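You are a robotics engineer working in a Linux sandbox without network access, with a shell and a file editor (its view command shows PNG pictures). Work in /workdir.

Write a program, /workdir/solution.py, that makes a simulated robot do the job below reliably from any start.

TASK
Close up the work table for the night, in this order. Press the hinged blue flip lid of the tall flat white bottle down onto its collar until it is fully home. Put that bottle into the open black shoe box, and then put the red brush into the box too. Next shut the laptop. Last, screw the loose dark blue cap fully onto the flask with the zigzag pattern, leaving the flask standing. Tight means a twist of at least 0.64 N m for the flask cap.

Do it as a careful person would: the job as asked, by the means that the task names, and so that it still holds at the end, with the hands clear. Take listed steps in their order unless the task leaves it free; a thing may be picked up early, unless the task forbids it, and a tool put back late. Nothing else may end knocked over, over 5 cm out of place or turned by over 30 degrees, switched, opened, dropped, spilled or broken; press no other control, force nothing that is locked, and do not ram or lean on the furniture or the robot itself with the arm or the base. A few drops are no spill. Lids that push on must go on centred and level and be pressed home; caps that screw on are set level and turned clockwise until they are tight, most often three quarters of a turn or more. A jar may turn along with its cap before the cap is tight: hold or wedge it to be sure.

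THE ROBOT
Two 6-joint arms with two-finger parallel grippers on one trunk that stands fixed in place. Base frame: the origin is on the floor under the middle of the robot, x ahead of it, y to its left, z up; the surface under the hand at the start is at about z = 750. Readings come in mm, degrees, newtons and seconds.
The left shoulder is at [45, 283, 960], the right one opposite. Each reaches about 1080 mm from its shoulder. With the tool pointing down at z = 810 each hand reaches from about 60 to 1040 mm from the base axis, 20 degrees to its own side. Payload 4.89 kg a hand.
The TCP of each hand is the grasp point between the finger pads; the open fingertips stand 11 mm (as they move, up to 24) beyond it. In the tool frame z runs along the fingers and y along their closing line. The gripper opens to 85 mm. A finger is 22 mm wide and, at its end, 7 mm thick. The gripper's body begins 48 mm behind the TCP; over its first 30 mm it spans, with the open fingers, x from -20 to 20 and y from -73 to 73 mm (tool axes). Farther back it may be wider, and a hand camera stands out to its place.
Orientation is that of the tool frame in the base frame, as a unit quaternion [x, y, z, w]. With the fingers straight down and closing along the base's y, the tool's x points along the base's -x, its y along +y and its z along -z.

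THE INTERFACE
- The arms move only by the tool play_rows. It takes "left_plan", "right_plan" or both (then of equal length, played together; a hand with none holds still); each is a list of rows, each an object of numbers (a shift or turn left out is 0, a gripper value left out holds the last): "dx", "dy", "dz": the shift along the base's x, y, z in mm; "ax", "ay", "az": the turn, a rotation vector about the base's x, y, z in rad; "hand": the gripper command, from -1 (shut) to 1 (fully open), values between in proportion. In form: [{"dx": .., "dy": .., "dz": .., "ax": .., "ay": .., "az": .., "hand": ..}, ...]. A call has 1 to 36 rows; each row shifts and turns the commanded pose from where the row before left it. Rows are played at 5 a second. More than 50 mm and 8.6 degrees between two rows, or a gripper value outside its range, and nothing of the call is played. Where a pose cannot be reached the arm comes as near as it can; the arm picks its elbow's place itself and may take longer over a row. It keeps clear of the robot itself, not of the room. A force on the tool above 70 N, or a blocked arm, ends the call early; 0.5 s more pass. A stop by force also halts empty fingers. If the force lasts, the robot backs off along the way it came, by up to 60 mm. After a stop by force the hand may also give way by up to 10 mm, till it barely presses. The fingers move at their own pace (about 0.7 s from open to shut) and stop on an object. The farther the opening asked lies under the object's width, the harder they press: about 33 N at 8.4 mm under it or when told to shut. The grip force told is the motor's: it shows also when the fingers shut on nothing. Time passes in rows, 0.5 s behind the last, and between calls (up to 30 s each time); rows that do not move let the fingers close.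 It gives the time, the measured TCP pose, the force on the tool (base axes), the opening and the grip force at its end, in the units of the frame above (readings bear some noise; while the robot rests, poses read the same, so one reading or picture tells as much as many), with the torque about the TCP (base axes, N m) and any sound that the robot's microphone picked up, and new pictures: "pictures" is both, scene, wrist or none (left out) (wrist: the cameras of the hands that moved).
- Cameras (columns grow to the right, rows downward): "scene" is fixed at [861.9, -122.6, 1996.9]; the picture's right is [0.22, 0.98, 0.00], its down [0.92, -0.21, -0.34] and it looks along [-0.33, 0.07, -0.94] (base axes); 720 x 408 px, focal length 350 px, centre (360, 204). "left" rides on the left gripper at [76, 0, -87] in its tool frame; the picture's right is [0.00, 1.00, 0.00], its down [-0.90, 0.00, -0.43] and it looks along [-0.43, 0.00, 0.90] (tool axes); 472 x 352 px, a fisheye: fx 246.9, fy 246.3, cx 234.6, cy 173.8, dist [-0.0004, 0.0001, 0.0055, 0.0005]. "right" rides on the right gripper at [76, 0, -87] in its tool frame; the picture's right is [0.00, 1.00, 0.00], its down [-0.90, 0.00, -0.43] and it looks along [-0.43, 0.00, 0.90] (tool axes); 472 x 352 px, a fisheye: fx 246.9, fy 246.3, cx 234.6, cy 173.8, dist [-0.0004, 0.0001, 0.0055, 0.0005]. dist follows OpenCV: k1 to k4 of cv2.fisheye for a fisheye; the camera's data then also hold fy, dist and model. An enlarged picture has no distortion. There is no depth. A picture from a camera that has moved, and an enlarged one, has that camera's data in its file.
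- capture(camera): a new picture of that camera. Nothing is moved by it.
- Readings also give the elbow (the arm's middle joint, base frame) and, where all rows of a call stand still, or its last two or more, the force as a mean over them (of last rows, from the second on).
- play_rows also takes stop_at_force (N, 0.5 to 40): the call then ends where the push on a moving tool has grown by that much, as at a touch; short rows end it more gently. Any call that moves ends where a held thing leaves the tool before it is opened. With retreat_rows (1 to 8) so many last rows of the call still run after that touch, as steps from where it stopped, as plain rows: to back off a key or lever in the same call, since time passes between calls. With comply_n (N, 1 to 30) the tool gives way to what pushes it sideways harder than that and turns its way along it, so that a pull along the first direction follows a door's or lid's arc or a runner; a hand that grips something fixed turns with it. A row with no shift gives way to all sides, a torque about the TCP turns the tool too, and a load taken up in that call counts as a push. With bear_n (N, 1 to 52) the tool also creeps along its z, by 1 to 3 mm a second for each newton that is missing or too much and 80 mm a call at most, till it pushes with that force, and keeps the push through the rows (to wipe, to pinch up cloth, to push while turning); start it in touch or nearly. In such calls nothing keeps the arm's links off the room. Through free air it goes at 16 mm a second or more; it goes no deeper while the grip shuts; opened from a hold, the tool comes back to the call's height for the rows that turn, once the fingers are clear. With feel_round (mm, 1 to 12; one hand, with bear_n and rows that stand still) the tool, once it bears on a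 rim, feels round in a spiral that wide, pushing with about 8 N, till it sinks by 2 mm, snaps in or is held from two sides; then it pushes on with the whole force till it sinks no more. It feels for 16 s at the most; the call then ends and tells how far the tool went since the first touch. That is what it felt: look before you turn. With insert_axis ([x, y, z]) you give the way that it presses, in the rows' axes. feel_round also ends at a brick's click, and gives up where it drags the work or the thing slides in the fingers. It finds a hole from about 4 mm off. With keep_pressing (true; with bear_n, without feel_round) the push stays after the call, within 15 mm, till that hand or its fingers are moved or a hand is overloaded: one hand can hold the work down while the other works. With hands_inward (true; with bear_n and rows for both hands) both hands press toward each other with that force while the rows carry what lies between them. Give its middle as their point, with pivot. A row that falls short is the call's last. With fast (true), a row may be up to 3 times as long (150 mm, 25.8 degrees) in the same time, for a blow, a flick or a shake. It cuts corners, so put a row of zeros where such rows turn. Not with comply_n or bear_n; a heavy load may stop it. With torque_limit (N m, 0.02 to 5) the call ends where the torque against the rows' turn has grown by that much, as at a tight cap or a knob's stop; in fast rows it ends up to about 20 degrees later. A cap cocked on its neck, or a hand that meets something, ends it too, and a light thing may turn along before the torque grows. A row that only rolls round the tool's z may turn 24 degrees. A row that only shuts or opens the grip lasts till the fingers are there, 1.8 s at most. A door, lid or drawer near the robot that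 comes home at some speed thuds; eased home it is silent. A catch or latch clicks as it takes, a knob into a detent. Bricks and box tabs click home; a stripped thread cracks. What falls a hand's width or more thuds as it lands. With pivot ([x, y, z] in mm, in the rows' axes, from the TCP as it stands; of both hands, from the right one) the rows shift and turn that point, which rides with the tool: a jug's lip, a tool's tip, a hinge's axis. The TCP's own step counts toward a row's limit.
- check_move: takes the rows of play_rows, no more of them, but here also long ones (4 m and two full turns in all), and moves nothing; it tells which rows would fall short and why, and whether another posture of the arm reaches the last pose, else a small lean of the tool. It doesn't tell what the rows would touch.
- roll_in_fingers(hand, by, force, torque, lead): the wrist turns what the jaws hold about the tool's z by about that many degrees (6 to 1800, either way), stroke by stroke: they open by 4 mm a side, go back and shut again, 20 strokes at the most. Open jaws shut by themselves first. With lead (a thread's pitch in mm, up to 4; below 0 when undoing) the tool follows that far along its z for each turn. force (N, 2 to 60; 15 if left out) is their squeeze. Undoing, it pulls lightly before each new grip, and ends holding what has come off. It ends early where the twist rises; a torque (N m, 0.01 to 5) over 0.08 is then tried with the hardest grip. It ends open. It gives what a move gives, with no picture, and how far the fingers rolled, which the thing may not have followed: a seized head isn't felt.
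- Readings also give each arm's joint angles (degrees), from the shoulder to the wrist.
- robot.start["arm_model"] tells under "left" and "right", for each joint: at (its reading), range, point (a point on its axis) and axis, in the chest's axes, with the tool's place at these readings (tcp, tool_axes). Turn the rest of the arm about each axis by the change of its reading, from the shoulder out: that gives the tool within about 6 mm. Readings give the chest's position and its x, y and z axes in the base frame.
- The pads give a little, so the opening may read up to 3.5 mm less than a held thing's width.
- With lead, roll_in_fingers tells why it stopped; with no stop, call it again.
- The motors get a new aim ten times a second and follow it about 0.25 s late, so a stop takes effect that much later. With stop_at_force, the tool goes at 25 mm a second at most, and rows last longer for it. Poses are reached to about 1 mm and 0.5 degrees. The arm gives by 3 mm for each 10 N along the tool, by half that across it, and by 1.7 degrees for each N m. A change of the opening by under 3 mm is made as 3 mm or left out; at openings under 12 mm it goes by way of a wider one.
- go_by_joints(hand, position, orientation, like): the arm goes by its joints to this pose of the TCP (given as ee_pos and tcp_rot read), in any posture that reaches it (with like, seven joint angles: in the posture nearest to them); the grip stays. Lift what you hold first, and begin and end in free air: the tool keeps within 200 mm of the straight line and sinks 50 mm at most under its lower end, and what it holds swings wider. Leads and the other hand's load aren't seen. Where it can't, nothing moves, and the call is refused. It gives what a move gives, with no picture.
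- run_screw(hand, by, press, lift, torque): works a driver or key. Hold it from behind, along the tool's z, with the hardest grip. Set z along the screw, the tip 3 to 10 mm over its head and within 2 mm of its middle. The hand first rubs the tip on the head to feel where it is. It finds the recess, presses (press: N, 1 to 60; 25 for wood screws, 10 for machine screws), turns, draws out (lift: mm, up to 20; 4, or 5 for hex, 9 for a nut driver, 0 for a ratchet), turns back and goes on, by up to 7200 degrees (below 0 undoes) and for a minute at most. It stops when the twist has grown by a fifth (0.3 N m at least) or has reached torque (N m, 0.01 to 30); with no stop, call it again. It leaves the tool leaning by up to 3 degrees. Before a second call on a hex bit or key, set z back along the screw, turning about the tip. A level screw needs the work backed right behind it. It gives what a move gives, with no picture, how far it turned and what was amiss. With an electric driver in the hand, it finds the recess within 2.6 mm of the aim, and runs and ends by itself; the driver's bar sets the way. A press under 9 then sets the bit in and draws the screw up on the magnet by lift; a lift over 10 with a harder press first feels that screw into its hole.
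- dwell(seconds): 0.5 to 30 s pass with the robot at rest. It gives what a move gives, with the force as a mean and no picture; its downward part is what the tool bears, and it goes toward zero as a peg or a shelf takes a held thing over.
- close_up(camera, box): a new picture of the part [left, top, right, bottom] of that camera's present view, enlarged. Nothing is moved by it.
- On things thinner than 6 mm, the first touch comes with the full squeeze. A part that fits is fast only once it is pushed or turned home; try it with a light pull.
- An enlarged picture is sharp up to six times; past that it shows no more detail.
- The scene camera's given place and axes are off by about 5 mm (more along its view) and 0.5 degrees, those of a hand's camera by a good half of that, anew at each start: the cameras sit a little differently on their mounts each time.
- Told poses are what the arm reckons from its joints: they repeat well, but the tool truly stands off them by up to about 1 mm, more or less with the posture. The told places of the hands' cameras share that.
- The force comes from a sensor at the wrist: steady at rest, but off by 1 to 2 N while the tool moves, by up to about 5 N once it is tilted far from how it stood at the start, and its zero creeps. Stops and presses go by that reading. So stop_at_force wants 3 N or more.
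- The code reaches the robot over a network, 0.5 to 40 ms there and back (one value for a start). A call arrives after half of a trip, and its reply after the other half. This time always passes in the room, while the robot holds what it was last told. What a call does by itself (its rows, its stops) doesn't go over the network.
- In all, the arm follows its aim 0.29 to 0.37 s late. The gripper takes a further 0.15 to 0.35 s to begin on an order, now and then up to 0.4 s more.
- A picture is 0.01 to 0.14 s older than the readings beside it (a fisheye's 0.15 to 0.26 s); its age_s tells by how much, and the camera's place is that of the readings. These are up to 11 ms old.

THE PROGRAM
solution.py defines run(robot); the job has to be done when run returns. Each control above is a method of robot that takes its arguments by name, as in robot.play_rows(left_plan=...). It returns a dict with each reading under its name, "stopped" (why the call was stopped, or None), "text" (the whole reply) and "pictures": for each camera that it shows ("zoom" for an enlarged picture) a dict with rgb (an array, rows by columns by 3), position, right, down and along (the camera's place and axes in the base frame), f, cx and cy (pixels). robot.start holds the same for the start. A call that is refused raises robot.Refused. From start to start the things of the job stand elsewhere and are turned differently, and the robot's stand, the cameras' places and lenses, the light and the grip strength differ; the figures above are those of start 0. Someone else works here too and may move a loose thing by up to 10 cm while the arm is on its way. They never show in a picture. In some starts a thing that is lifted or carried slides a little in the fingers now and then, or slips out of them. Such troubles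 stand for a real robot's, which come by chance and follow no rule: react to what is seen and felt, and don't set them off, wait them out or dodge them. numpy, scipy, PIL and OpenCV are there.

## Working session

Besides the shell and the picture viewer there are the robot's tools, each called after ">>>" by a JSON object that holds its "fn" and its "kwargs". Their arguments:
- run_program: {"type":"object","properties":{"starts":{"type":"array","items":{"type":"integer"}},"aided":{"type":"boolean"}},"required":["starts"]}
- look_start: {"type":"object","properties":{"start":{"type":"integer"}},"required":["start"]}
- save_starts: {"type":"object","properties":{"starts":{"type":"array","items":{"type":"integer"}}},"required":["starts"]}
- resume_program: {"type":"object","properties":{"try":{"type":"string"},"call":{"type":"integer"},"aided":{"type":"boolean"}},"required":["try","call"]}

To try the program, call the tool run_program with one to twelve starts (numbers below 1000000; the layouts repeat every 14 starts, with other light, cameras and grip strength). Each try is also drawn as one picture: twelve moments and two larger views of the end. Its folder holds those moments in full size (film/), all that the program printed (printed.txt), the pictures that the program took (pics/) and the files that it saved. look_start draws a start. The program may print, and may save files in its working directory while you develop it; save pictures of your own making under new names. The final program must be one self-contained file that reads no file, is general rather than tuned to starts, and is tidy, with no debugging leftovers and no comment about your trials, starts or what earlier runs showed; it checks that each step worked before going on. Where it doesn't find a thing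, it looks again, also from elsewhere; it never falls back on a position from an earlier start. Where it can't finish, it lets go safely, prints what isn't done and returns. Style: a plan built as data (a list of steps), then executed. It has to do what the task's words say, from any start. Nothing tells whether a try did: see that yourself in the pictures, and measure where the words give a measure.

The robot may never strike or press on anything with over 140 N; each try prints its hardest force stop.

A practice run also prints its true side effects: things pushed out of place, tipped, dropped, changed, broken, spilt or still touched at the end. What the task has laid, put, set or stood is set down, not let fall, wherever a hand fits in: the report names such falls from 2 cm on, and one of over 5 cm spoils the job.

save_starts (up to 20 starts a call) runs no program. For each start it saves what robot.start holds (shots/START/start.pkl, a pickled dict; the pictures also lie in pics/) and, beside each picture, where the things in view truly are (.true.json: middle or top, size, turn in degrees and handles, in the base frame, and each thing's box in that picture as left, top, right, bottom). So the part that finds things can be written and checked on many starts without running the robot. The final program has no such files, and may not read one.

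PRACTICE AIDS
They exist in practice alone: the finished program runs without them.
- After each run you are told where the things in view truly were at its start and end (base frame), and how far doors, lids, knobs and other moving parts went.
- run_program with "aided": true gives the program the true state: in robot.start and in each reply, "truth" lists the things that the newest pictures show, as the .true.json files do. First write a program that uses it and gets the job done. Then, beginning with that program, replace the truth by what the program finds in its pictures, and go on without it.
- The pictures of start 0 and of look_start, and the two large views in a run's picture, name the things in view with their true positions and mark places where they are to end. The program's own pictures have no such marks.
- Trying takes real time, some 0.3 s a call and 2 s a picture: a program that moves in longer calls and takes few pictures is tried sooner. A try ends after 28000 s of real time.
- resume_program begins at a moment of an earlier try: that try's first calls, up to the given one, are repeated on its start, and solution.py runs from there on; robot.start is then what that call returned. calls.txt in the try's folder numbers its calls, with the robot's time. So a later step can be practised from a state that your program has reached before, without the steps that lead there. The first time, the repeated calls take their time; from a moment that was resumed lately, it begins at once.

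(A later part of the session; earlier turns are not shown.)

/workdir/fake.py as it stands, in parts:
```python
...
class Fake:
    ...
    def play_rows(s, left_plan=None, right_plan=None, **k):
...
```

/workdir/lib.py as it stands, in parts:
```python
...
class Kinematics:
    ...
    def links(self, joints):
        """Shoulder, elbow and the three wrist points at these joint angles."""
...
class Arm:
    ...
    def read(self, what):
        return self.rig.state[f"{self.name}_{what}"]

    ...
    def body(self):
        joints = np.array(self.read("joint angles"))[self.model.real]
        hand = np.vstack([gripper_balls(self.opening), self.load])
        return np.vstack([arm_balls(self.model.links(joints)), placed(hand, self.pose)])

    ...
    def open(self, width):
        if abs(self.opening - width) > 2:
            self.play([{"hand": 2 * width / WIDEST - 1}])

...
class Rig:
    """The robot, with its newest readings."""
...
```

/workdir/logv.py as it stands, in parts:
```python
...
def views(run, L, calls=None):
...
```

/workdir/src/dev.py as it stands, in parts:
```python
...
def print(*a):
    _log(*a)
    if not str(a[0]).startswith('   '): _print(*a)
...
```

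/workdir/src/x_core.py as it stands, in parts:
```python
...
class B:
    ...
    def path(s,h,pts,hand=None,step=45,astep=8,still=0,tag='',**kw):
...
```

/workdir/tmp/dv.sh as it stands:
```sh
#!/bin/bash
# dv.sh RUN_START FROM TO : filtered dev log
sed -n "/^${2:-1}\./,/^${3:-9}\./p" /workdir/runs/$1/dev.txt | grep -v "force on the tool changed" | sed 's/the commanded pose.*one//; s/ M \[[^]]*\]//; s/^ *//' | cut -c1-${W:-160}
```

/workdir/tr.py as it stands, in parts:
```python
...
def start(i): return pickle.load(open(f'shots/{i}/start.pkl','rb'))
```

>>> {"fn": "run_program", "kwargs": {"starts": [28,32,33,35,37,38,39,40,41], "aided": true}}

```text
start 28: the program ran to its end; ended at 568 s after 300 calls; force stops 0; side effects: none; picture: runs/022_start28/film.png
truly, at the start (base frame, mm): cream cleaner flip lid middle [360.0, 52.0, 974.0], turned to 110.0 degrees (shut 0.0, open 150.0); cream cleaner middle [385.0, 35.0, 853.0], turned 56.0 degrees; shoe box middle [456.0, 375.0, 808.0], turned -173.0 degrees; red sole brush middle [726.0, 9.0, 770.0], turned 78.0 degrees; laptop lid middle [778.0, 268.0, 866.0], turned to 111.0 degrees (shut 0.0, open 111.0); zigzag-patterned flask middle [522.0, -465.0, 850.0], turned 49.0 degrees; foam cleaner pump middle [696.0, 77.0, 908.0], slid to -0.0 (shut 0.0, open 13.0); pump collar middle [700.0, 79.0, 823.0], turned -60.0 degrees; flask cap middle [500.0, -350.0, 761.0], turned 90.0 degrees; steel bowl middle [737.0, -144.0, 798.0], turned 90.0 degrees; narrow detail brush middle [732.0, -327.0, 755.0], turned 107.0 degrees; foam cleaner bottle middle [700.0, 79.0, 812.0], turned -60.0 degrees; stiff nylon shoe brush middle [725.0, -408.0, 768.0], turned 99.0 degrees
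truly, at the end (base frame, mm): cream cleaner flip lid middle [355.0, 361.0, 964.0], turned to -0.0 degrees (shut 0.0, open 150.0); cream cleaner middle [355.0, 361.0, 857.0], turned -81.0 degrees; shoe box middle [456.0, 375.0, 808.0], turned -174.0 degrees; red sole brush middle [806.0, -21.0, 770.0], turned 79.0 degrees; laptop lid middle [778.0, 268.0, 866.0], turned to 111.0 degrees (shut 0.0, open 111.0); zigzag-patterned flask middle [522.0, -465.0, 850.0], turned 49.0 degrees
truly, parts that move: cream cleaner flip lid turns from 0 (shut) to 150 (open) degrees: 110 at the start, -0 to 110 on the way, -0 at the end; laptop lid turns from 0 (shut) to 111 (open) degrees: 111 at the start, 111 to 111 on the way, 111 at the end; foam cleaner pump slides from 0 (shut) to 13 (open) mm: -0 at the start, -0 to -0 on the way, -0 at the end; laptop grave key slides from 0 (shut) to 2 (open) mm: -0 at the start, -0 to -0 on the way, -0 at the end; laptop one key slides from 0 (shut) to 2 (open) mm: -0 at the start, -0 to -0 on the way, -0 at the end; laptop three key slides from 0 (shut) to 2 (open) mm: -0 at the start, -0 to -0 on the way, -0 at the end; laptop tab key slides from 0 (shut) to 2 (open) mm: -0 at the start, -0 to -0 on the way, -0 at the end; laptop w key slides from 0 (shut) to 2 (open) mm: -0 at the start, -0 to -0 on the way, -0 at the end
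1. find the things on the table
2. press the bottle's flip lid home
  the flip lid was pressed down to +0.0 mm from home
3. put the bottle into the box
4. put the brush into the box
  the brush is no longer where it was
  the fingers met something on their way to the brush
  the fingers met something on their way to the brush
  the fingers met something on their way to the brush
  the fingers met something on their way to the brush
  the fingers met something on their way to the brush
Not done: put the brush into the box; shut the laptop; screw the cap onto the flask

start 32: the program ran to its end; ended at 1283 s after 842 calls; force stops 0; side effects: shoe box was pushed out of place; picture: runs/022_start32/film.png
truly, at the start (base frame, mm): cream cleaner flip lid middle [431.0, 109.0, 974.0], turned to 110.0 degrees (shut 0.0, open 150.0); cream cleaner middle [431.0, 79.0, 853.0], turned -1.0 degrees; shoe box middle [429.0, 289.0, 808.0], turned 103.0 degrees; red sole brush middle [676.0, 59.0, 770.0], turned 78.0 degrees; laptop lid middle [728.0, 318.0, 866.0], turned to 111.0 degrees (shut 0.0, open 111.0); zigzag-patterned flask middle [436.0, -89.0, 850.0], turned -26.0 degrees; foam cleaner pump middle [646.0, 127.0, 908.0], slid to -0.0 (shut 0.0, open 13.0); pump collar middle [650.0, 129.0, 823.0], turned -60.0 degrees
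truly, at the end (base frame, mm): cream cleaner flip lid middle [604.0, 223.0, 773.0], turned to 0.0 degrees (shut 0.0, open 150.0); cream cleaner middle [547.0, 132.0, 773.0], turned 148.0 degrees; shoe box middle [409.0, 431.0, 808.0], turned 115.0 degrees; red sole brush middle [676.0, 59.0, 770.0], turned 78.0 degrees; laptop lid middle [728.0, 318.0, 866.0], turned to 111.0 degrees (shut 0.0, open 111.0); zigzag-patterned flask middle [436.0, -89.0, 850.0], turned -26.0 degrees
truly, parts that move: cream cleaner flip lid turns from 0 (shut) to 150 (open) degrees: 110 at the start, -0 to 110 on the way, 0 at the end; laptop lid turns from 0 (shut) to 111 (open) degrees: 111 at the start, 111 to 111 on the way, 111 at the end; foam cleaner pump slides from 0 (shut) to 13 (open) mm: -0 at the start, -0 to -0 on the way, -0 at the end; tongue of the black right trainer turns from 0 (shut) to 50 (open) degrees: -0 at the start, -0 to -0 on the way, -0 at the end; tongue of the black left trainer turns from 0 (shut) to 50 (open) degrees: -0 at the start, -0 to -0 on the way, -0 at the end; laptop esc key slides from 0 (shut) to 2 (open) mm: -0 at the start, -0 to -0 on the way, -0 at the end; laptop f one key slides from 0 (shut) to 2 (open) mm: -0 at the start, -0 to -0 on the way, -0 at the end; laptop grave key slides from 0 (shut) to 2 (open) mm: -0 at the start, -0 to -0 on the way, -0 at the end
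1. find the things on the table
2. press the bottle's flip lid home
  the flip lid was pressed down to +0.4 mm from home
3. put the bottle into the box
  the bottle met something on its way down
  the bottle slipped out of the fingers
  the bottle cannot be seen clearly
  the bottle cannot be seen clearly
  the bottle cannot be seen clearly
  the bottle cannot be seen clearly
Not done: put the bottle into the box; put the brush into the box; shut the laptop; screw the cap onto the flask

start 33: the program ran to its end; ended at 726 s after 368 calls; force stops 0; side effects: none; picture: runs/022_start33/film.png
truly, at the start (base frame, mm): cream cleaner flip lid middle [389.0, -5.0, 974.0], turned to 110.0 degrees (shut 0.0, open 150.0); cream cleaner middle [415.0, 11.0, 853.0], turned 121.0 degrees; shoe box middle [397.0, 332.0, 808.0], turned -172.0 degrees; red sole brush middle [676.0, 9.0, 770.0], turned 78.0 degrees; laptop lid middle [728.0, 268.0, 866.0], turned to 111.0 degrees (shut 0.0, open 111.0); zigzag-patterned flask middle [376.0, -235.0, 850.0], turned -119.0 degrees; foam cleaner pump middle [646.0, 77.0, 908.0], slid to -0.0 (shut 0.0, open 13.0); pump collar middle [650.0, 79.0, 823.0], turned -60.0 degrees; flask cap middle [450.0, -350.0, 761.0], turned 90.0 degrees; steel bowl middle [687.0, -144.0, 798.0], turned 90.0 degrees; foam cleaner bottle middle [650.0, 79.0, 812.0], turned -60.0 degrees; narrow detail brush middle [682.0, -327.0, 755.0], turned 107.0 degrees
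truly, at the end (base frame, mm): cream cleaner flip lid middle [414.0, 12.0, 960.0], turned to -0.0 degrees (shut 0.0, open 150.0); cream cleaner middle [414.0, 12.0, 853.0], turned 121.0 degrees; shoe box middle [397.0, 332.0, 808.0], turned -172.0 degrees; red sole brush middle [676.0, 9.0, 770.0], turned 78.0 degrees; laptop lid middle [728.0, 268.0, 866.0], turned to 111.0 degrees (shut 0.0, open 111.0); zigzag-patterned flask middle [376.0, -235.0, 850.0], turned -119.0 degrees
truly, parts that move: cream cleaner flip lid turns from 0 (shut) to 150 (open) degrees: 110 at the start, -0 to 110 on the way, -0 at the end; laptop lid turns from 0 (shut) to 111 (open) degrees: 111 at the start, 111 to 111 on the way, 111 at the end; foam cleaner pump slides from 0 (shut) to 13 (open) mm: -0 at the start, -0 to -0 on the way, -0 at the end; laptop esc key slides from 0 (shut) to 2 (open) mm: -0 at the start, -0 to -0 on the way, -0 at the end; laptop f one key slides from 0 (shut) to 2 (open) mm: -0 at the start, -0 to -0 on the way, -0 at the end; laptop f two key slides from 0 (shut) to 2 (open) mm: -0 at the start, -0 to -0 on the way, -0 at the end; laptop grave key slides from 0 (shut) to 2 (open) mm: -0 at the start, -0 to -0 on the way, -0 at the end; laptop one key slides from 0 (shut) to 2 (open) mm: -0 at the start, -0 to -0 on the way, -0 at the end
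1. find the things on the table
2. press the bottle's flip lid home
  the flip lid was pressed down to +0.6 mm from home
3. put the bottle into the box
  the bottle met something on its way down
  the bottle met something on its way down
  the bottle met something on its way down
  the bottle met something on its way down
  the bottle met something on its way down
  the bottle met something on its way down
Not done: put the bottle into the box; put the brush into the box; shut the laptop; screw the cap onto the flask

start 35: the program ran to its end; ended at 509 s after 279 calls; force stops 0; side effects: none; picture: runs/022_start35/film.png
truly, at the start (base frame, mm): cream cleaner flip lid middle [309.0, 92.0, 974.0], turned to 110.0 degrees (shut 0.0, open 150.0); cream cleaner middle [339.0, 94.0, 853.0], turned 93.0 degrees; shoe box middle [398.0, 338.0, 808.0], turned -44.0 degrees; red sole brush middle [676.0, 9.0, 770.0], turned 78.0 degrees; laptop lid middle [728.0, 268.0, 866.0], turned to 111.0 degrees (shut 0.0, open 111.0); zigzag-patterned flask middle [470.0, -91.0, 850.0], turned -54.0 degrees; foam cleaner pump middle [646.0, 77.0, 908.0], slid to -0.0 (shut 0.0, open 13.0); pump collar middle [650.0, 79.0, 823.0], turned -60.0 degrees; steel bowl middle [687.0, -144.0, 798.0], turned 90.0 degrees; foam cleaner bottle middle [650.0, 79.0, 812.0], turned -60.0 degrees; flask cap middle [450.0, -350.0, 761.0], turned 90.0 degrees; narrow detail brush middle [682.0, -327.0, 755.0], turned 107.0 degrees
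truly, at the end (base frame, mm): cream cleaner flip lid middle [326.0, 407.0, 964.0], turned to -0.0 degrees (shut 0.0, open 150.0); cream cleaner middle [326.0, 406.0, 857.0], turned -136.0 degrees; shoe box middle [398.0, 338.0, 808.0], turned -44.0 degrees; red sole brush middle [738.0, -21.0, 770.0], turned 79.0 degrees; laptop lid middle [728.0, 268.0, 866.0], turned to 111.0 degrees (shut 0.0, open 111.0); zigzag-patterned flask middle [470.0, -91.0, 850.0], turned -54.0 degrees
truly, parts that move: cream cleaner flip lid turns from 0 (shut) to 150 (open) degrees: 110 at the start, -0 to 110 on the way, -0 at the end; laptop lid turns from 0 (shut) to 111 (open) degrees: 111 at the start, 111 to 111 on the way, 111 at the end; foam cleaner pump slides from 0 (shut) to 13 (open) mm: -0 at the start, -0 to -0 on the way, -0 at the end; tongue of the black right trainer turns from 0 (shut) to 50 (open) degrees: -0 at the start, -0 to -0 on the way, -0 at the end; tongue of the black left trainer turns from 0 (shut) to 50 (open) degrees: -0 at the start, -0 to -0 on the way, -0 at the end; laptop grave key slides from 0 (shut) to 2 (open) mm: -0 at the start, -0 to -0 on the way, -0 at the end; laptop one key slides from 0 (shut) to 2 (open) mm: -0 at the start, -0 to -0 on the way, -0 at the end; laptop two key slides from 0 (shut) to 2 (open) mm: -0 at the start, -0 to -0 on the way, -0 at the end
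1. find the things on the table
2. press the bottle's flip lid home
  the flip lid was pressed down to -0.3 mm from home
3. put the bottle into the box
4. put the brush into the box
  the brush is no longer where it was
  the fingers met something on their way to the brush
  the fingers met something on their way to the brush
  the fingers met something on their way to the brush
  the fingers met something on their way to the brush
  the fingers met something on their way to the brush
Not done: put the brush into the box; shut the laptop; screw the cap onto the flask

start 37: the program ran to its end; ended at 573 s after 322 calls; force stops 0; side effects: none; picture: runs/022_start37/film.png
truly, at the start (base frame, mm): cream cleaner flip lid middle [325.0, 116.0, 974.0], turned to 110.0 degrees (shut 0.0, open 150.0); cream cleaner middle [296.0, 125.0, 853.0], turned -107.0 degrees; shoe box middle [529.0, 395.0, 808.0], turned 167.0 degrees; red sole brush middle [676.0, 59.0, 770.0], turned 78.0 degrees; laptop lid middle [728.0, 318.0, 866.0], turned to 111.0 degrees (shut 0.0, open 111.0); zigzag-patterned flask middle [474.0, -95.0, 850.0], turned -126.0 degrees; foam cleaner pump middle [646.0, 127.0, 908.0], slid to -0.0 (shut 0.0, open 13.0); steel bowl middle [687.0, -94.0, 798.0], turned 90.0 degrees; pump collar middle [650.0, 129.0, 823.0], turned -60.0 degrees; flask cap middle [450.0, -300.0, 761.0], turned 90.0 degrees; narrow detail brush middle [682.0, -277.0, 755.0], turned 107.0 degrees; foam cleaner bottle middle [650.0, 129.0, 812.0], turned -60.0 degrees; stiff nylon shoe brush middle [675.0, -358.0, 768.0], turned 99.0 degrees
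truly, at the end (base frame, mm): cream cleaner flip lid middle [431.0, 421.0, 964.0], turned to -0.0 degrees (shut 0.0, open 150.0); cream cleaner middle [431.0, 421.0, 857.0], turned 73.0 degrees; shoe box middle [529.0, 395.0, 808.0], turned 167.0 degrees; red sole brush middle [568.0, 387.0, 774.0], turned -103.0 degrees; laptop lid middle [873.0, 278.0, 771.0], turned to -0.0 degrees (shut 0.0, open 111.0); zigzag-patterned flask middle [473.0, -94.0, 850.0], turned -133.0 degrees
truly, parts that move: cream cleaner flip lid turns from 0 (shut) to 150 (open) degrees: 110 at the start, -0 to 110 on the way, -0 at the end; laptop lid turns from 0 (shut) to 111 (open) degrees: 111 at the start, -0 to 111 on the way, -0 at the end; foam cleaner pump slides from 0 (shut) to 13 (open) mm: -0 at the start, -0 to -0 on the way, -0 at the end; tongue of the black right trainer turns from 0 (shut) to 50 (open) degrees: -0 at the start, -0 to -0 on the way, -0 at the end; tongue of the black left trainer turns from 0 (shut) to 50 (open) degrees: -0 at the start, -0 to -0 on the way, -0 at the end; laptop grave key slides from 0 (shut) to 2 (open) mm: -0 at the start, -0 to -0 on the way, -0 at the end; laptop one key slides from 0 (shut) to 2 (open) mm: -0 at the start, -0 to -0 on the way, -0 at the end; laptop tab key slides from 0 (shut) to 2 (open) mm: -0 at the start, -0 to -0 on the way, -0 at the end
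1. find the things on the table
2. press the bottle's flip lid home
  the flip lid was pressed down to +0.1 mm from home
3. put the bottle into the box
4. put the brush into the box
5. shut the laptop
  the laptop's lid was pressed down to +1.5 mm from shut
6. screw the cap onto the flask
  the cap met a twist of 0.92 N m after 357 degrees
7. take the hands clear
Done.

start 38: the program ran to its end; ended at 706 s after 398 calls; force stops 0; side effects: none; picture: runs/022_start38/film.png
truly, at the start (base frame, mm): cream cleaner flip lid middle [373.0, -214.0, 974.0], turned to 110.0 degrees (shut 0.0, open 150.0); cream cleaner middle [343.0, -220.0, 853.0], turned -78.0 degrees; shoe box middle [428.0, 386.0, 808.0], turned -39.0 degrees; red sole brush middle [676.0, 9.0, 770.0], turned 78.0 degrees; laptop lid middle [728.0, 268.0, 866.0], turned to 111.0 degrees (shut 0.0, open 111.0); zigzag-patterned flask middle [434.0, -89.0, 850.0], turned -152.0 degrees; steel bowl middle [687.0, -144.0, 798.0], turned 90.0 degrees; foam cleaner pump middle [646.0, 77.0, 908.0], slid to -0.0 (shut 0.0, open 13.0); flask cap middle [450.0, -350.0, 761.0], turned 90.0 degrees; narrow detail brush middle [682.0, -327.0, 755.0], turned 107.0 degrees; stiff nylon shoe brush middle [675.0, -408.0, 768.0], turned 99.0 degrees; pump collar middle [650.0, 79.0, 823.0], turned -60.0 degrees; horsehair shoe brush middle [671.0, -476.0, 772.0], turned 99.0 degrees
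truly, at the end (base frame, mm): cream cleaner flip lid middle [347.0, 449.0, 964.0], turned to -0.0 degrees (shut 0.0, open 150.0); cream cleaner middle [347.0, 449.0, 857.0], turned -129.0 degrees; shoe box middle [428.0, 386.0, 808.0], turned -39.0 degrees; red sole brush middle [462.0, 355.0, 774.0], turned -129.0 degrees; laptop lid middle [873.0, 228.0, 771.0], turned to -0.0 degrees (shut 0.0, open 111.0); zigzag-patterned flask middle [434.0, -88.0, 850.0], turned -157.0 degrees
truly, parts that move: cream cleaner flip lid turns from 0 (shut) to 150 (open) degrees: 110 at the start, -0 to 110 on the way, -0 at the end; laptop lid turns from 0 (shut) to 111 (open) degrees: 111 at the start, -0 to 111 on the way, -0 at the end; foam cleaner pump slides from 0 (shut) to 13 (open) mm: -0 at the start, -0 to -0 on the way, -0 at the end; laptop grave key slides from 0 (shut) to 2 (open) mm: -0 at the start, -0 to -0 on the way, -0 at the end; laptop one key slides from 0 (shut) to 2 (open) mm: -0 at the start, -0 to -0 on the way, -0 at the end; laptop two key slides from 0 (shut) to 2 (open) mm: -0 at the start, -0 to -0 on the way, -0 at the end; laptop three key slides from 0 (shut) to 2 (open) mm: -0 at the start, -0 to -0 on the way, -0 at the end; laptop tab key slides from 0 (shut) to 2 (open) mm: -0 at the start, -0 to -0 on the way, -0 at the end
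1. find the things on the table
2. press the bottle's flip lid home
  the flip lid was pressed down to +0.4 mm from home
3. put the bottle into the box
4. put the brush into the box
5. shut the laptop
  the laptop's lid was pressed down to +2.3 mm from shut
6. screw the cap onto the flask
  the cap slipped out of the fingers
  the cap met a twist of 0.92 N m after 353 degrees
7. take the hands clear
Done.

start 39: the program ran to its end; ended at 618 s after 326 calls; force stops 0; side effects: none; picture: runs/022_start39/film.png
truly, at the start (base frame, mm): cream cleaner flip lid middle [481.0, -114.0, 974.0], turned to 110.0 degrees (shut 0.0, open 150.0); cream cleaner middle [463.0, -139.0, 853.0], turned -36.0 degrees; shoe box middle [497.0, 350.0, 808.0], turned -56.0 degrees; red sole brush middle [618.0, 124.0, 770.0], turned 97.0 degrees; laptop lid middle [778.0, 218.0, 866.0], turned to 111.0 degrees (shut 0.0, open 111.0); zigzag-patterned flask middle [467.0, -489.0, 850.0], turned -102.0 degrees; foam cleaner pump middle [696.0, 27.0, 908.0], slid to -0.0 (shut 0.0, open 13.0); pump collar middle [700.0, 29.0, 823.0], turned -60.0 degrees
truly, at the end (base frame, mm): cream cleaner flip lid middle [552.0, 268.0, 964.0], turned to -0.0 degrees (shut 0.0, open 150.0); cream cleaner middle [552.0, 269.0, 857.0], turned 35.0 degrees; shoe box middle [497.0, 350.0, 808.0], turned -56.0 degrees; red sole brush middle [468.0, 392.0, 774.0], turned 33.0 degrees; laptop lid middle [923.0, 178.0, 771.0], turned to -0.0 degrees (shut 0.0, open 111.0); zigzag-patterned flask middle [467.0, -487.0, 850.0], turned -112.0 degrees; flask cap middle [467.0, -487.0, 962.0], turned 36.0 degrees
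truly, parts that move: cream cleaner flip lid turns from 0 (shut) to 150 (open) degrees: 110 at the start, -0 to 110 on the way, -0 at the end; laptop lid turns from 0 (shut) to 111 (open) degrees: 111 at the start, -0 to 111 on the way, -0 at the end; foam cleaner pump slides from 0 (shut) to 13 (open) mm: -0 at the start, -0 to -0 on the way, -0 at the end; laptop one key slides from 0 (shut) to 2 (open) mm: -0 at the start, -0 to -0 on the way, -0 at the end; laptop grave key slides from 0 (shut) to 2 (open) mm: -0 at the start, -0 to -0 on the way, -0 at the end; laptop two key slides from 0 (shut) to 2 (open) mm: -0 at the start, -0 to -0 on the way, -0 at the end; laptop three key slides from 0 (shut) to 2 (open) mm: -0 at the start, -0 to -0 on the way, -0 at the end; laptop four key slides from 0 (shut) to 2 (open) mm: -0 at the start, -0 to -0 on the way, -0 at the end
1. find the things on the table
2. press the bottle's flip lid home
  the flip lid was pressed down to +0.2 mm from home
3. put the bottle into the box
4. put the brush into the box
5. shut the laptop
  the laptop's lid was pressed down to +3.1 mm from shut
6. screw the cap onto the flask
  the cap met a twist of 0.76 N m after 356 degrees
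7. take the hands clear
Done.

start 40: the program ran to its end; ended at 1561 s after 1010 calls; force stops 0; side effects: none; picture: runs/022_start40/film.png
truly, at the start (base frame, mm): cream cleaner flip lid middle [328.0, -4.0, 974.0], turned to 110.0 degrees (shut 0.0, open 150.0); cream cleaner middle [345.0, 21.0, 853.0], turned 146.0 degrees; shoe box middle [505.0, 381.0, 808.0], turned 146.0 degrees; red sole brush middle [676.0, 9.0, 770.0], turned 78.0 degrees; laptop lid middle [728.0, 268.0, 866.0], turned to 111.0 degrees (shut 0.0, open 111.0); zigzag-patterned flask middle [515.0, -148.0, 850.0], turned 91.0 degrees; foam cleaner pump middle [646.0, 77.0, 908.0], slid to -0.0 (shut 0.0, open 13.0); pump collar middle [650.0, 79.0, 823.0], turned -60.0 degrees; steel bowl middle [687.0, -144.0, 798.0], turned 90.0 degrees; foam cleaner bottle middle [650.0, 79.0, 812.0], turned -60.0 degrees
truly, at the end (base frame, mm): cream cleaner flip lid middle [562.0, 270.0, 773.0], turned to 0.0 degrees (shut 0.0, open 150.0); cream cleaner middle [481.0, 199.0, 773.0], turned 131.0 degrees; shoe box middle [521.0, 407.0, 808.0], turned 157.0 degrees; red sole brush middle [676.0, 9.0, 770.0], turned 78.0 degrees; laptop lid middle [728.0, 268.0, 866.0], turned to 111.0 degrees (shut 0.0, open 111.0); zigzag-patterned flask middle [515.0, -148.0, 850.0], turned 91.0 degrees
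truly, parts that move: cream cleaner flip lid turns from 0 (shut) to 150 (open) degrees: 110 at the start, -0 to 110 on the way, 0 at the end; laptop lid turns from 0 (shut) to 111 (open) degrees: 111 at the start, 111 to 111 on the way, 111 at the end; foam cleaner pump slides from 0 (shut) to 13 (open) mm: -0 at the start, -0 to -0 on the way, -0 at the end; tongue of the black right trainer turns from 0 (shut) to 50 (open) degrees: -0 at the start, -0 to -0 on the way, -0 at the end; tongue of the black left trainer turns from 0 (shut) to 50 (open) degrees: -0 at the start, -0 to -0 on the way, -0 at the end; laptop esc key slides from 0 (shut) to 2 (open) mm: -0 at the start, -0 to -0 on the way, -0 at the end; laptop f one key slides from 0 (shut) to 2 (open) mm: -0 at the start, -0 to -0 on the way, -0 at the end; laptop f two key slides from 0 (shut) to 2 (open) mm: -0 at the start, -0 to -0 on the way, -0 at the end
1. find the things on the table
2. press the bottle's flip lid home
  the flip lid was pressed down to +0.5 mm from home
3. put the bottle into the box
  the bottle slipped out of the fingers
  the bottle cannot be seen clearly
  the bottle cannot be seen clearly
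  the bottle cannot be seen clearly
  the bottle cannot be seen clearly
  the bottle cannot be seen clearly
Not done: put the bottle into the box; put the brush into the box; shut the laptop; screw the cap onto the flask

start 41: the program ran to its end; ended at 577 s after 322 calls; force stops 0; side effects: none; picture: runs/022_start41/film.png
truly, at the start (base frame, mm): cream cleaner flip lid middle [512.0, 210.0, 974.0], turned to 110.0 degrees (shut 0.0, open 150.0); cream cleaner middle [508.0, 180.0, 853.0], turned -7.0 degrees; shoe box middle [472.0, 423.0, 808.0], turned 159.0 degrees; red sole brush middle [726.0, 9.0, 770.0], turned 78.0 degrees; laptop lid middle [778.0, 268.0, 866.0], turned to 111.0 degrees (shut 0.0, open 111.0); zigzag-patterned flask middle [497.0, -146.0, 850.0], turned -86.0 degrees; foam cleaner pump middle [696.0, 77.0, 908.0], slid to -0.0 (shut 0.0, open 13.0)
truly, at the end (base frame, mm): cream cleaner flip lid middle [377.0, 459.0, 964.0], turned to -0.0 degrees (shut 0.0, open 150.0); cream cleaner middle [376.0, 459.0, 857.0], turned 70.0 degrees; shoe box middle [472.0, 423.0, 808.0], turned 159.0 degrees; red sole brush middle [509.0, 410.0, 774.0], turned -111.0 degrees; laptop lid middle [923.0, 228.0, 771.0], turned to -0.0 degrees (shut 0.0, open 111.0); zigzag-patterned flask middle [497.0, -146.0, 850.0], turned -96.0 degrees
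truly, parts that move: cream cleaner flip lid turns from 0 (shut) to 150 (open) degrees: 110 at the start, -0 to 110 on the way, -0 at the end; laptop lid turns from 0 (shut) to 111 (open) degrees: 111 at the start, -0 to 111 on the way, -0 at the end; foam cleaner pump slides from 0 (shut) to 13 (open) mm: -0 at the start, -0 to -0 on the way, -0 at the end; tongue of the black right trainer turns from 0 (shut) to 50 (open) degrees: -0 at the start, -0 to -0 on the way, -0 at the end; tongue of the black left trainer turns from 0 (shut) to 50 (open) degrees: -0 at the start, -0 to -0 on the way, -0 at the end; laptop grave key slides from 0 (shut) to 2 (open) mm: -0 at the start, -0 to -0 on the way, -0 at the end; laptop one key slides from 0 (shut) to 2 (open) mm: -0 at the start, -0 to -0 on the way, -0 at the end; laptop two key slides from 0 (shut) to 2 (open) mm: -0 at the start, -0 to -0 on the way, -0 at the end
1. find the things on the table
2. press the bottle's flip lid home
  the flip lid was pressed down to +0.1 mm from home
3. put the bottle into the box
4. put the brush into the box
5. shut the laptop
  the laptop's lid was pressed down to +1.4 mm from shut
6. screw the cap onto the flask
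  the cap met a twist of 0.92 N m after 360 degrees
7. take the hands clear
Done.
```

```bash
cd /workdir; for s in 32 33 40; do echo "== $s"; W=175 tmp/dv.sh 022_start$s 3 4 | head -36; done
```

```text
== 32
3. put the bottle into the box
[find 71] box 3v True q0.96 [428. 288. 103.] err [-0.5 -1.1  0.1]
[find 80] bottle 3v True q0.74 [431.  77. 265.   0.] err [ 0.3 -2.  -4.2  0. ]
[best] put the bottle into the box: 46 of 16/16 ['left'] [45]
[hold 97 t=156.0] bottle tcp [437.  77. 896.] w 46.0 g 26.8 F [0.8, -0.7, -6.7] in hand [-19.  -0.  28.] tilt 1
[hold 98 t=158.4] bottle tcp [ 437.   76. 1059.] w 46.0 g 26.7 F [0.8, -0.4, -7.1] in hand [-19.   0.  29.] tilt 0
[best] put the bottle into the box: 53 of 3/8 [] []
[hold 99 t=163.3] bottle tcp [ 411.  387. 1034.] w 46.0 g 26.3 F [0.9, -0.8, -6.3] in hand [-19.   1.  28.] tilt 0
[hold 102 t=168.0] bottle tcp [412. 387. 965.] w 45.1 g 24.3 F [0.6, -0.5, -6.9] in hand [-25.   0.  33.] tilt 0
[hold 103 t=169.6] bottle tcp [ 411.  387. 1034.] w 45.1 g 24.9 F [0.5, -0.4, -7.1] in hand [-25.  -0.  32.] tilt 0
the bottle met something on its way down
[best] lay the bottle down: 119 of 20/60 [] []
[truth 104] shoe box [429.0, 289.0, 808.0] -> [424.0, 346.0, 808.0] yaw 103.0->106.0 tilt 0
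[hold 104 t=175.8] bottle tcp [ 441.   45. 1018.] w 25.5 g 2.3 F [1.1, -1.1, 0.5] in hand [-191.  -28.   68.] tilt 58
[call 104 t=175.8] stopped in row 26 (left hand): the held thing left the tool;  ['heard: thud']
the bottle slipped out of the fingers
[truth 105] cream cleaner [477.0, 129.0, 835.0] -> [547.0, 132.0, 773.0] yaw 93.0->148.0 tilt 90
[truth 105] shoe box [424.0, 346.0, 808.0] -> [409.0, 431.0, 808.0] yaw 106.0->115.0 tilt 0
[find 114] box 3v True q0.96 [409. 431. 115.] err [-0.5 -0.4 -0.2]
[find 123] box 3v True q0.96 [409. 432. 115.] err [-0.1  0.8  0.3]
[find 132] bottle 3v False q0.00 [441.  39. 265.   0.] 
[find 141] bottle 3v False q0.00 [441.  39. 265.   0.] 
[find 172] bottle 10v False q0.00 [441.  39. 265.   0.] 
[find 182] bottle 3v False q0.00 [441.  39. 265.   0.] 
[find 213] bottle 10v False q0.00 [441.  39. 265.   0.] 
[find 223] bottle 3v False q0.00 [441.  39. 265.   0.] 
[find 254] bottle 10v False q0.00 [441.  39. 265.   0.] 
[find 264] bottle 3v False q0.00 [441.  39. 265.   0.] 
[find 295] bottle 10v False q0.00 [441.  39. 265.   0.] 
the bottle cannot be seen clearly
[find 305] box 3v True q0.96 [409. 432. 115.] err [-0.3  0.6  0.1]
[find 314] bottle 3v False q0.00 [441.  39. 265.   0.] 
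[find 323] bottle 3v False q0.00 [441.  39. 265.   0.] 
[find 354] bottle 10v False q0.00 [441.  39. 265.   0.] 
[find 364] bottle 3v False q0.00 [441.  39. 265.   0.] 
[find 395] bottle 10v False q0.00 [441.  39. 265.   0.] 
== 33
3. put the bottle into the box
[find 72] box 3v True q0.96 [396. 332.   9.] err [-1.3 -0.4  0.6]
[find 81] bottle 3v True q0.74 [415.  10.  33.   0.] err [ 0.1 -0.6  1.9  0. ]
[best] put the bottle into the box: 61 of 12/14 ['right'] [45]
[hold 99 t=162.8] bottle tcp [418.   5. 896.] w 45.2 g 25.3 F [1.6, -0.7, -5.5] in hand [-19.  -0.  28.] tilt 0
[hold 100 t=164.1] bottle tcp [419.   6. 939.] w 45.2 g 24.4 F [1.4, -0.2, -5.7] in hand [-19.   1.  29.] tilt 0
[best] put the bottle into the box: 50 of 2/8 [] []
[hold 101 t=170.1] bottle tcp [ 298.  310. 1033.] w 45.2 g 24.1 F [2.0, -0.6, -5.2] in hand [-19.   0.  28.] tilt 0
[hold 104 t=172.0] bottle tcp [ 298.  311. 1031.] w 45.2 g 25.1 F [2.3, -0.8, -4.9] in hand [-19.  -0.  28.] tilt 0
[hold 105 t=179.8] bottle tcp [ 298.  311. 1031.] w 45.2 g 24.1 F [2.2, -0.8, -5.0] in hand [-19.  -0.  28.] tilt 0
[hold 106 t=183.9] bottle tcp [ 298.  311. 1031.] w 45.2 g 24.6 F [2.0, -0.7, -5.2] in hand [-19.  -0.  28.] tilt 0
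[hold 107 t=184.8] bottle tcp [ 298.  310. 1033.] w 45.2 g 24.2 F [2.1, -1.0, -5.5] in hand [-19.   0.  28.] tilt 0
the bottle met something on its way down
[best] lay the bottle down: 121 of 43/59 [] []
[hold 108 t=192.0] bottle tcp [419.   5. 929.] w 45.2 g 24.7 F [1.8, -0.5, -5.2] in hand [-19.  -0.  29.] tilt 1
[hold 109 t=193.5] bottle tcp [418.   5. 950.] w 45.2 g 24.4 F [1.3, 0.1, -6.1] in hand [-19.  -0.  29.] tilt 0
[hold 110 t=198.8] bottle tcp [417.   6. 886.] w 45.2 g 25.1 F [2.3, 0.1, -4.7] in hand [-19.  -1.  28.] tilt 0
[hold 111 t=200.2] bottle tcp [417.   6. 886.] w 63.8 g 0.0 F [1.7, 0.0, 1.2] in hand [-18.   0.  29.] tilt 0
[find 122] box 3v True q0.96 [396. 330.   8.] err [-1.3 -1.6 -0.3]
[find 131] bottle 3v True q0.76 [414.  11.  33.   0.] err [ 0.  -0.8  1.9  0. ]
[best] put the bottle into the box: 61 of 12/14 ['right'] [45]
[hold 150 t=267.2] bottle tcp [417.   5. 896.] w 45.2 g 24.7 F [1.8, 0.1, -6.6] in hand [-20.  -0.  27.] tilt 0
[hold 151 t=268.6] bottle tcp [417.   6. 939.] w 45.2 g 24.6 F [1.8, -0.3, -5.0] in hand [-20.  -0.  28.] tilt 0
[best] put the bottle into the box: 50 of 2/8 [] []
[hold 152 t=274.6] bottle tcp [ 298.  311. 1034.] w 45.2 g 24.8 F [2.0, -1.7, -4.9] in hand [-20.  -0.  28.] tilt 0
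[hold 155 t=276.5] bottle tcp [ 298.  311. 1034.] w 45.2 g 24.9 F [2.0, -1.7, -5.0] in hand [-20.  -0.  27.] tilt 0
[hold 156 t=284.3] bottle tcp [ 298.  311. 1034.] w 45.2 g 24.4 F [2.1, -1.6, -4.9] in hand [-20.  -0.  27.] tilt 0
[hold 157 t=288.6] bottle tcp [ 298.  311. 1034.] w 45.2 g 24.6 F [2.2, -1.7, -4.9] in hand [-20.  -0.  27.] tilt 0
[hold 158 t=289.4] bottle tcp [ 298.  311. 1034.] w 45.2 g 24.9 F [2.2, -1.9, -4.6] in hand [-20.  -0.  27.] tilt 0
the bottle met something on its way down
[best] lay the bottle down: 121 of 39/59 [] []
[hold 159 t=296.6] bottle tcp [417.   6. 929.] w 45.2 g 24.7 F [1.8, -0.9, -5.3] in hand [-20.   0.  28.] tilt 0
[hold 160 t=298.1] bottle tcp [417.   7. 950.] w 45.2 g 24.4 F [1.6, -0.1, -5.7] in hand [-19.  -0.  27.] tilt 0
[hold 161 t=303.5] bottle tcp [417.   6. 886.] w 45.2 g 24.3 F [1.6, -0.2, -4.7] in hand [-19.   0.  28.] tilt 0
[hold 162 t=304.7] bottle tcp [417.   6. 886.] w 63.8 g 0.0 F [2.1, -0.5, 1.2] in hand [-19.   1.  28.] tilt 0
[find 173] box 3v True q0.97 [396. 331.   8.] err [-1.3 -0.9 -0.1]
== 40
3. put the bottle into the box
[find 71] box 3v True q0.98 [507. 381. 146.] err [ 1.6 -0.4  0. ]
[find 80] bottle 3v True q0.83 [347.  21.  53.   0.] err [ 1.6 -0.1 -2.8  0. ]
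[best] put the bottle into the box: 60 of 6/11 ['left'] [45]
[hold 97 t=157.5] bottle tcp [351.  17. 896.] w 45.1 g 38.9 F [-0.6, 1.1, -8.5] in hand [-18.  -0.  29.] tilt 0
[hold 98 t=158.8] bottle tcp [351.  18. 939.] w 45.1 g 39.0 F [-0.3, 1.0, -8.8] in hand [-18.  -0.  29.] tilt 0
[best] put the bottle into the box: 55 of 4/8 [] []
[truth 99] shoe box [505.0, 381.0, 808.0] -> [520.0, 406.0, 808.0] yaw 146.0->156.0 tilt 0
[hold 99 t=162.1] bottle tcp [ 416.  119. 1064.] w 22.1 g 2.3 F [-0.3, 1.0, -2.1] in hand [-235.   82.  158.] tilt 90
[call 99 t=162.1] stopped in row 13 (left hand): the held thing left the tool;  ['heard: thud']
the bottle slipped out of the fingers
[truth 100] cream cleaner [488.0, 184.0, 785.0] -> [481.0, 199.0, 773.0] yaw 124.0->131.0 tilt 90
[find 109] box 3v True q0.98 [523. 407. 156.] err [ 1.6  0.2 -0.7]
[find 118] bottle 3v False q0.00 [409. 120.  53.   0.] 
[find 127] bottle 3v False q0.00 [409. 120.  53.   0.] 
[find 158] bottle 10v False q0.00 [409. 120.  53.   0.] 
[find 168] bottle 3v False q0.00 [409. 120.  53.   0.] 
[find 199] bottle 10v False q0.00 [409. 120.  53.   0.] 
[find 209] bottle 3v False q0.00 [409. 120.  53.   0.] 
[find 240] bottle 10v False q0.00 [409. 120.  53.   0.] 
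[find 250] bottle 3v False q0.00 [409. 120.  53.   0.] 
[find 281] bottle 10v False q0.00 [409. 120.  53.   0.] 
the bottle cannot be seen clearly
[find 291] box 3v True q0.98 [522. 407. 157.] err [ 1.2  0.4 -0.3]
[find 300] bottle 3v False q0.00 [409. 120.  53.   0.] 
[find 309] bottle 3v False q0.00 [409. 120.  53.   0.] 
[find 340] bottle 10v False q0.00 [409. 120.  53.   0.] 
[find 350] bottle 3v False q0.00 [409. 120.  53.   0.] 
[find 381] bottle 10v False q0.00 [409. 120.  53.   0.] 
[find 391] bottle 3v False q0.00 [409. 120.  53.   0.] 
[find 422] bottle 10v False q0.00 [409. 120.  53.   0.] 
[find 432] bottle 3v False q0.00 [409. 120.  53.   0.] 
[find 463] bottle 10v False q0.00 [409. 120.  53.   0.] 
the bottle cannot be seen clearly
[find 473] box 3v True q0.98 [522. 407. 156.] err [ 1.3 -0.  -0.8]
[find 482] bottle 3v False q0.00 [409. 120.  53.   0.] 
```

```bash
cd /workdir && cat > tmp/slips.py <<'E'
"""dev: list carries, with slides and losses"""
import re,glob,sys,numpy as np
pat=re.compile(r'\[hold (\d+) t=([\d.]+)\] (\w+) tcp \[([^\]]*)\] w ([\d.]+) g ([\d.]+) .*in hand \[([^\]]*)\] tilt (\S+)')
for d in sorted(x for p in sys.argv[1:] for x in glob.glob(f'runs/{p}*')):
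    try: lines=open(d+'/dev.txt').read().split('\n')
    except OSError: continue
    carries=[];last=None
    for l in lines:
        m=pat.search(l)
        if not m or m[3]=='flask': continue
        r=(int(m[1]),float(m[2]),m[3],np.array(m[4].split(),float),float(m[5]),float(m[6]),np.array(m[7].split(),float))
        if last is None or r[0]-last[0]>5 or r[2]!=last[2]: carries.append([])
        carries[-1].append(r); last=r
    out=[]
    for c in carries:
        s=f'{c[0][2]} {c[-1][1]-c[0][1]:.0f}s'
        for a,b in zip(c,c[1:]):
            mv=np.linalg.norm(b[6]-a[6])
            if b[5]<10 and b[4]<a[4]-5: s+=f' LOST@{b[1]-c[0][1]:.1f}s,z{b[3][2]:.0f}'; break
            if mv>3.2 and b[5]>10: s+=f' slid{mv:.0f}@{a[1]-c[0][1]:.0f}-{b[1]-c[0][1]:.0f}'
        out.append(s)
    print(d[5:],'|',' | '.join(out))
E
python tmp/slips.py 018 019 020 021 022
```

```text
018_start11 | bottle 24s | brush 20s | cap 7s | cap 0s | cap 0s | cap 5s | cap 7s slid6@1-7 | cap 0s | cap 52s slid4@7-10
018_start2 | 
018_start3 | bottle 7s LOST@6.6s,z1149
018_start4 | 
018_start5 | bottle 21s | brush 16s slid3@11-14 | brush 21s | cap 7s | cap 0s | cap 52s
018_start6 | bottle 10s | bottle 22s slid12@1-9 | brush 16s | brush 21s slid4@1-6 | cap 6s | cap 0s | cap 5s | cap 3s LOST@3.4s,z871 | cap 1s LOST@1.3s,z808
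018_start7 | bottle 20s | brush 2s slid134@0-2 | brush 24s slid9@19-23 | cap 5s | cap 0s | cap 5s
019_start11 | bottle 20s
019_start2 | bottle 23s
019_start3 | bottle 18s | brush 21s slid4@16-19 | brush 25s | cap 5s LOST@5.2s,z1010 | cap 11s
019_start4 | bottle 19s
019_start6 | bottle 24s slid3@1-10
019_start7 | bottle 18s slid8@1-8
020_start11 | bottle 20s
020_start2 | bottle 22s
020_start4 | bottle 19s
020_start6 | bottle 24s
020_start7 | bottle 18s slid4@1-8 | brush 14s | brush 22s slid5@1-6 | cap 14s
021_start0 | bottle 19s | brush 13s | brush 22s | cap 16s | cap 15s | cap 5s | cap 14s | cap 18s
021_start1 | bottle 19s | brush 15s | brush 21s | cap 13s
021_start2 | bottle 23s | brush 14s | brush 25s | cap 12s
021_start3 | bottle 18s slid6@1-7 | brush 21s slid10@16-20 | brush 25s slid4@1-9 | cap 14s
021_start4 | bottle 19s | brush 23s | cap 10s
021_start5 | bottle 18s slid4@1-7 | brush 15s | brush 22s | cap 12s
021_start6 | bottle 23s slid6@10-12 | brush 17s slid6@12-15 | brush 21s | cap 13s
021_start8 | bottle 20s | brush 13s | brush 25s | cap 14s
022_start28 | bottle 19s
022_start32 | bottle 20s slid8@7-12 LOST@19.8s,z1018
022_start33 | bottle 37s | bottle 38s | bottle 37s | bottle 37s | bottle 37s | bottle 37s
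022_start35 | bottle 19s
022_start37 | bottle 20s | brush 14s | brush 20s | cap 13s
022_start38 | bottle 26s | brush 14s slid8@9-13 | brush 24s slid5@11-21 | cap 1s LOST@1.1s,z806 | cap 13s
022_start39 | bottle 20s | brush 24s slid5@0-3 slid5@8-19 | cap 15s slid6@3-11 | cap 16s
022_start40 | bottle 5s LOST@4.6s,z1064
022_start41 | bottle 19s | brush 14s slid5@2-9 slid9@10-13 | brush 21s | cap 13s
```

```bash
cd /workdir && sed -n 100,108p runs/022_start33/calls.txt | cut -c1-260; cat > solution.py <<'E'
def run(robot):
    s=robot.start
    print({k:v for k,v in s.items() if 'joint' in k or 'elbow' in k or 'ee_pos' in k})
    r=robot.check_move(right_plan=[{'dz':-10.0}]*12)
    print({k:v for k,v in r.items() if k!='pictures'})
    r=robot.play_rows(right_plan=[{'dz':-10.0}]*3,pictures='scene')
    print(r['text'][:700])
E
```

```text
100 164.1 s play_rows
101 170.1 s play_rows
102 171.1 s dwell
103 171.1 s capture
104 172.0 s play_rows
105 179.8 s play_rows
106 183.9 s play_rows
107 184.8 s play_rows
108 192.0 s play_rows
```

>>> {"fn": "resume_program", "kwargs": {"try": "022_start33", "call": 103}}

```text
start 33: the program ran to its end; ended at 172 s after 2 calls; force stops 0; side effects: cream cleaner is still touched; picture: runs/023_start33/film.png
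truly, at the start (base frame, mm): cream cleaner flip lid middle [389.0, -5.0, 974.0], turned to 110.0 degrees (shut 0.0, open 150.0); cream cleaner middle [415.0, 11.0, 853.0], turned 121.0 degrees; shoe box middle [397.0, 332.0, 808.0], turned -172.0 degrees; red sole brush middle [676.0, 9.0, 770.0], turned 78.0 degrees; laptop lid middle [728.0, 268.0, 866.0], turned to 111.0 degrees (shut 0.0, open 111.0); zigzag-patterned flask middle [376.0, -235.0, 850.0], turned -119.0 degrees; foam cleaner pump middle [646.0, 77.0, 908.0], slid to -0.0 (shut 0.0, open 13.0); pump collar middle [650.0, 79.0, 823.0], turned -60.0 degrees; flask cap middle [450.0, -350.0, 761.0], turned 90.0 degrees; steel bowl middle [687.0, -144.0, 798.0], turned 90.0 degrees; foam cleaner bottle middle [650.0, 79.0, 812.0], turned -60.0 degrees; narrow detail brush middle [682.0, -327.0, 755.0], turned 107.0 degrees
truly, at the end (base frame, mm): cream cleaner flip lid middle [297.0, 318.0, 1107.0], turned to -0.0 degrees (shut 0.0, open 150.0); cream cleaner middle [297.0, 317.0, 999.0], turned 98.0 degrees; shoe box middle [397.0, 332.0, 808.0], turned -172.0 degrees; red sole brush middle [676.0, 9.0, 770.0], turned 78.0 degrees; laptop lid middle [728.0, 268.0, 866.0], turned to 111.0 degrees (shut 0.0, open 111.0); zigzag-patterned flask middle [376.0, -235.0, 850.0], turned -119.0 degrees; foam cleaner pump middle [646.0, 77.0, 908.0], slid to -0.0 (shut 0.0, open 13.0)
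truly, parts that move: cream cleaner flip lid turns from 0 (shut) to 150 (open) degrees: 110 at the start, -0 to 110 on the way, -0 at the end; laptop lid turns from 0 (shut) to 111 (open) degrees: 111 at the start, 111 to 111 on the way, 111 at the end; foam cleaner pump slides from 0 (shut) to 13 (open) mm: -0 at the start, -0 to -0 on the way, -0 at the end; laptop esc key slides from 0 (shut) to 2 (open) mm: -0 at the start, -0 to -0 on the way, -0 at the end; laptop f one key slides from 0 (shut) to 2 (open) mm: -0 at the start, -0 to -0 on the way, -0 at the end; laptop f two key slides from 0 (shut) to 2 (open) mm: -0 at the start, -0 to -0 on the way, -0 at the end; laptop grave key slides from 0 (shut) to 2 (open) mm: -0 at the start, -0 to -0 on the way, -0 at the end; laptop one key slides from 0 (shut) to 2 (open) mm: -0 at the start, -0 to -0 on the way, -0 at the end
{'left_ee_pos': [308.4, 694.7, 1189.5], 'left_joint angles': [-69.1, -19.3, 0.0, 99.0, 79.7, 90.0, -49.2], 'left_elbow': [16.0, 286.1, 1361.0], 'right_ee_pos': [297.9, 310.4, 1033.3], 'right_joint angles': [52.4, 25.5, 0.0, 94.0, 153.7, 59.4, 143.1], 'right_elbow': [166.1, -271.2, 1343.2]}
{'stopped': None, 'text': 'right hand would fall short: row 1, 2, 3, 4, 5, 6, 7, 8, 9, 10, 11, 12 (row 1: the arm would meet the other arm; short by 9.0 mm and 0.0 degrees; another posture of the arm reaches the last pose)', 'right hand would fall short': 'row 1, 2, 3, 4, 5, 6, 7, 8, 9, 10, 11, 12 (row 1: the arm would meet the other arm; short by 9.0 mm and 0.0 degrees; another posture of the arm reaches the last pose)'}
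time: 172.0
left_ee_pos: [308.4, 694.7, 1189.4]
left_tcp_rot: [-0.174, 0.985, 0.0, 0.0]
left_force: [0.3, 0.5, 0.1]
left_moment: [-0.07, 0.04, 0.02]
left_grip_width: 85.1
left_gripper_force: 0.0
left_joint angles: [-69.1, -19.3, 0.0, 99.0, 79.7, 90.0, -49.2]
left_elbow: [16.0, 286.1, 1361.0]
right_ee_pos: [297.9, 311.1, 1032.7]
right_tcp_rot: [0.602, 0.703, 0.246, -0.288]
right_force: [1.7, -0.7, -4.7]
right_moment: [-0.16, 0.11, 0.16]
right_grip_width: 45.2
right_gripper_force: 24.6
right_joint angles: [52.4, 25.7, 0.0, 94.0, 153.8, 59.4, 143.1]
right_elbow: [167.0, -269.8, 1343.1]
right hand out of reach, approached as far as the arm can: row 1 (row 1: the arm would meet the other arm; sho
```

```bash
cd /workdir && cat > tmp/t43.py <<'E'
import sys; sys.path.insert(0,'/workdir')
import lib as L, logv, numpy as np, tr
np.set_printoptions(precision=0,suppress=True,linewidth=200)
v=logv.views('022_start33',L,[103])[0]
class R: start=tr.start(5)
rig=L.Rig(R); rig.state.update(v.state)
l,r=rig.arms
for a in (l,r): print(a.name,a.model.links(np.array(a.read('joint angles'))[a.model.real]), a.model.base)
A,B=r.body(),l.body()
from scipy.spatial.distance import cdist
D=cdist(A[:,:3],B[:,:3])-A[:,3,None]-B[:,3]; i,j=np.unravel_index(D.argmin(),D.shape); print(D.min(),A[i],B[j],i,j)
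E
python tmp/t43.py; ls runs/023_start33/pics
```

```text
left [[ 189.  371.  960.]
 [  16.  286. 1361.]
 [ 154.  647. 1431.]
 [ 273.  601. 1431.]
 [ 308.  695. 1431.]] [ 60. 420. 960.]
right [[ -49. -336.  960.]
 [ 166. -271. 1344.]
 [ 374.   -0. 1151.]
 [ 274.   77. 1151.]
 [ 324.  143. 1207.]] [  60. -420.  960.]
21.797890256273703 [ 257.  283. 1055.   14.] [ 176.  333. 1075.   62.] 51 2
126_right.json
126_right.png
128_scene.json
128_scene.png
```

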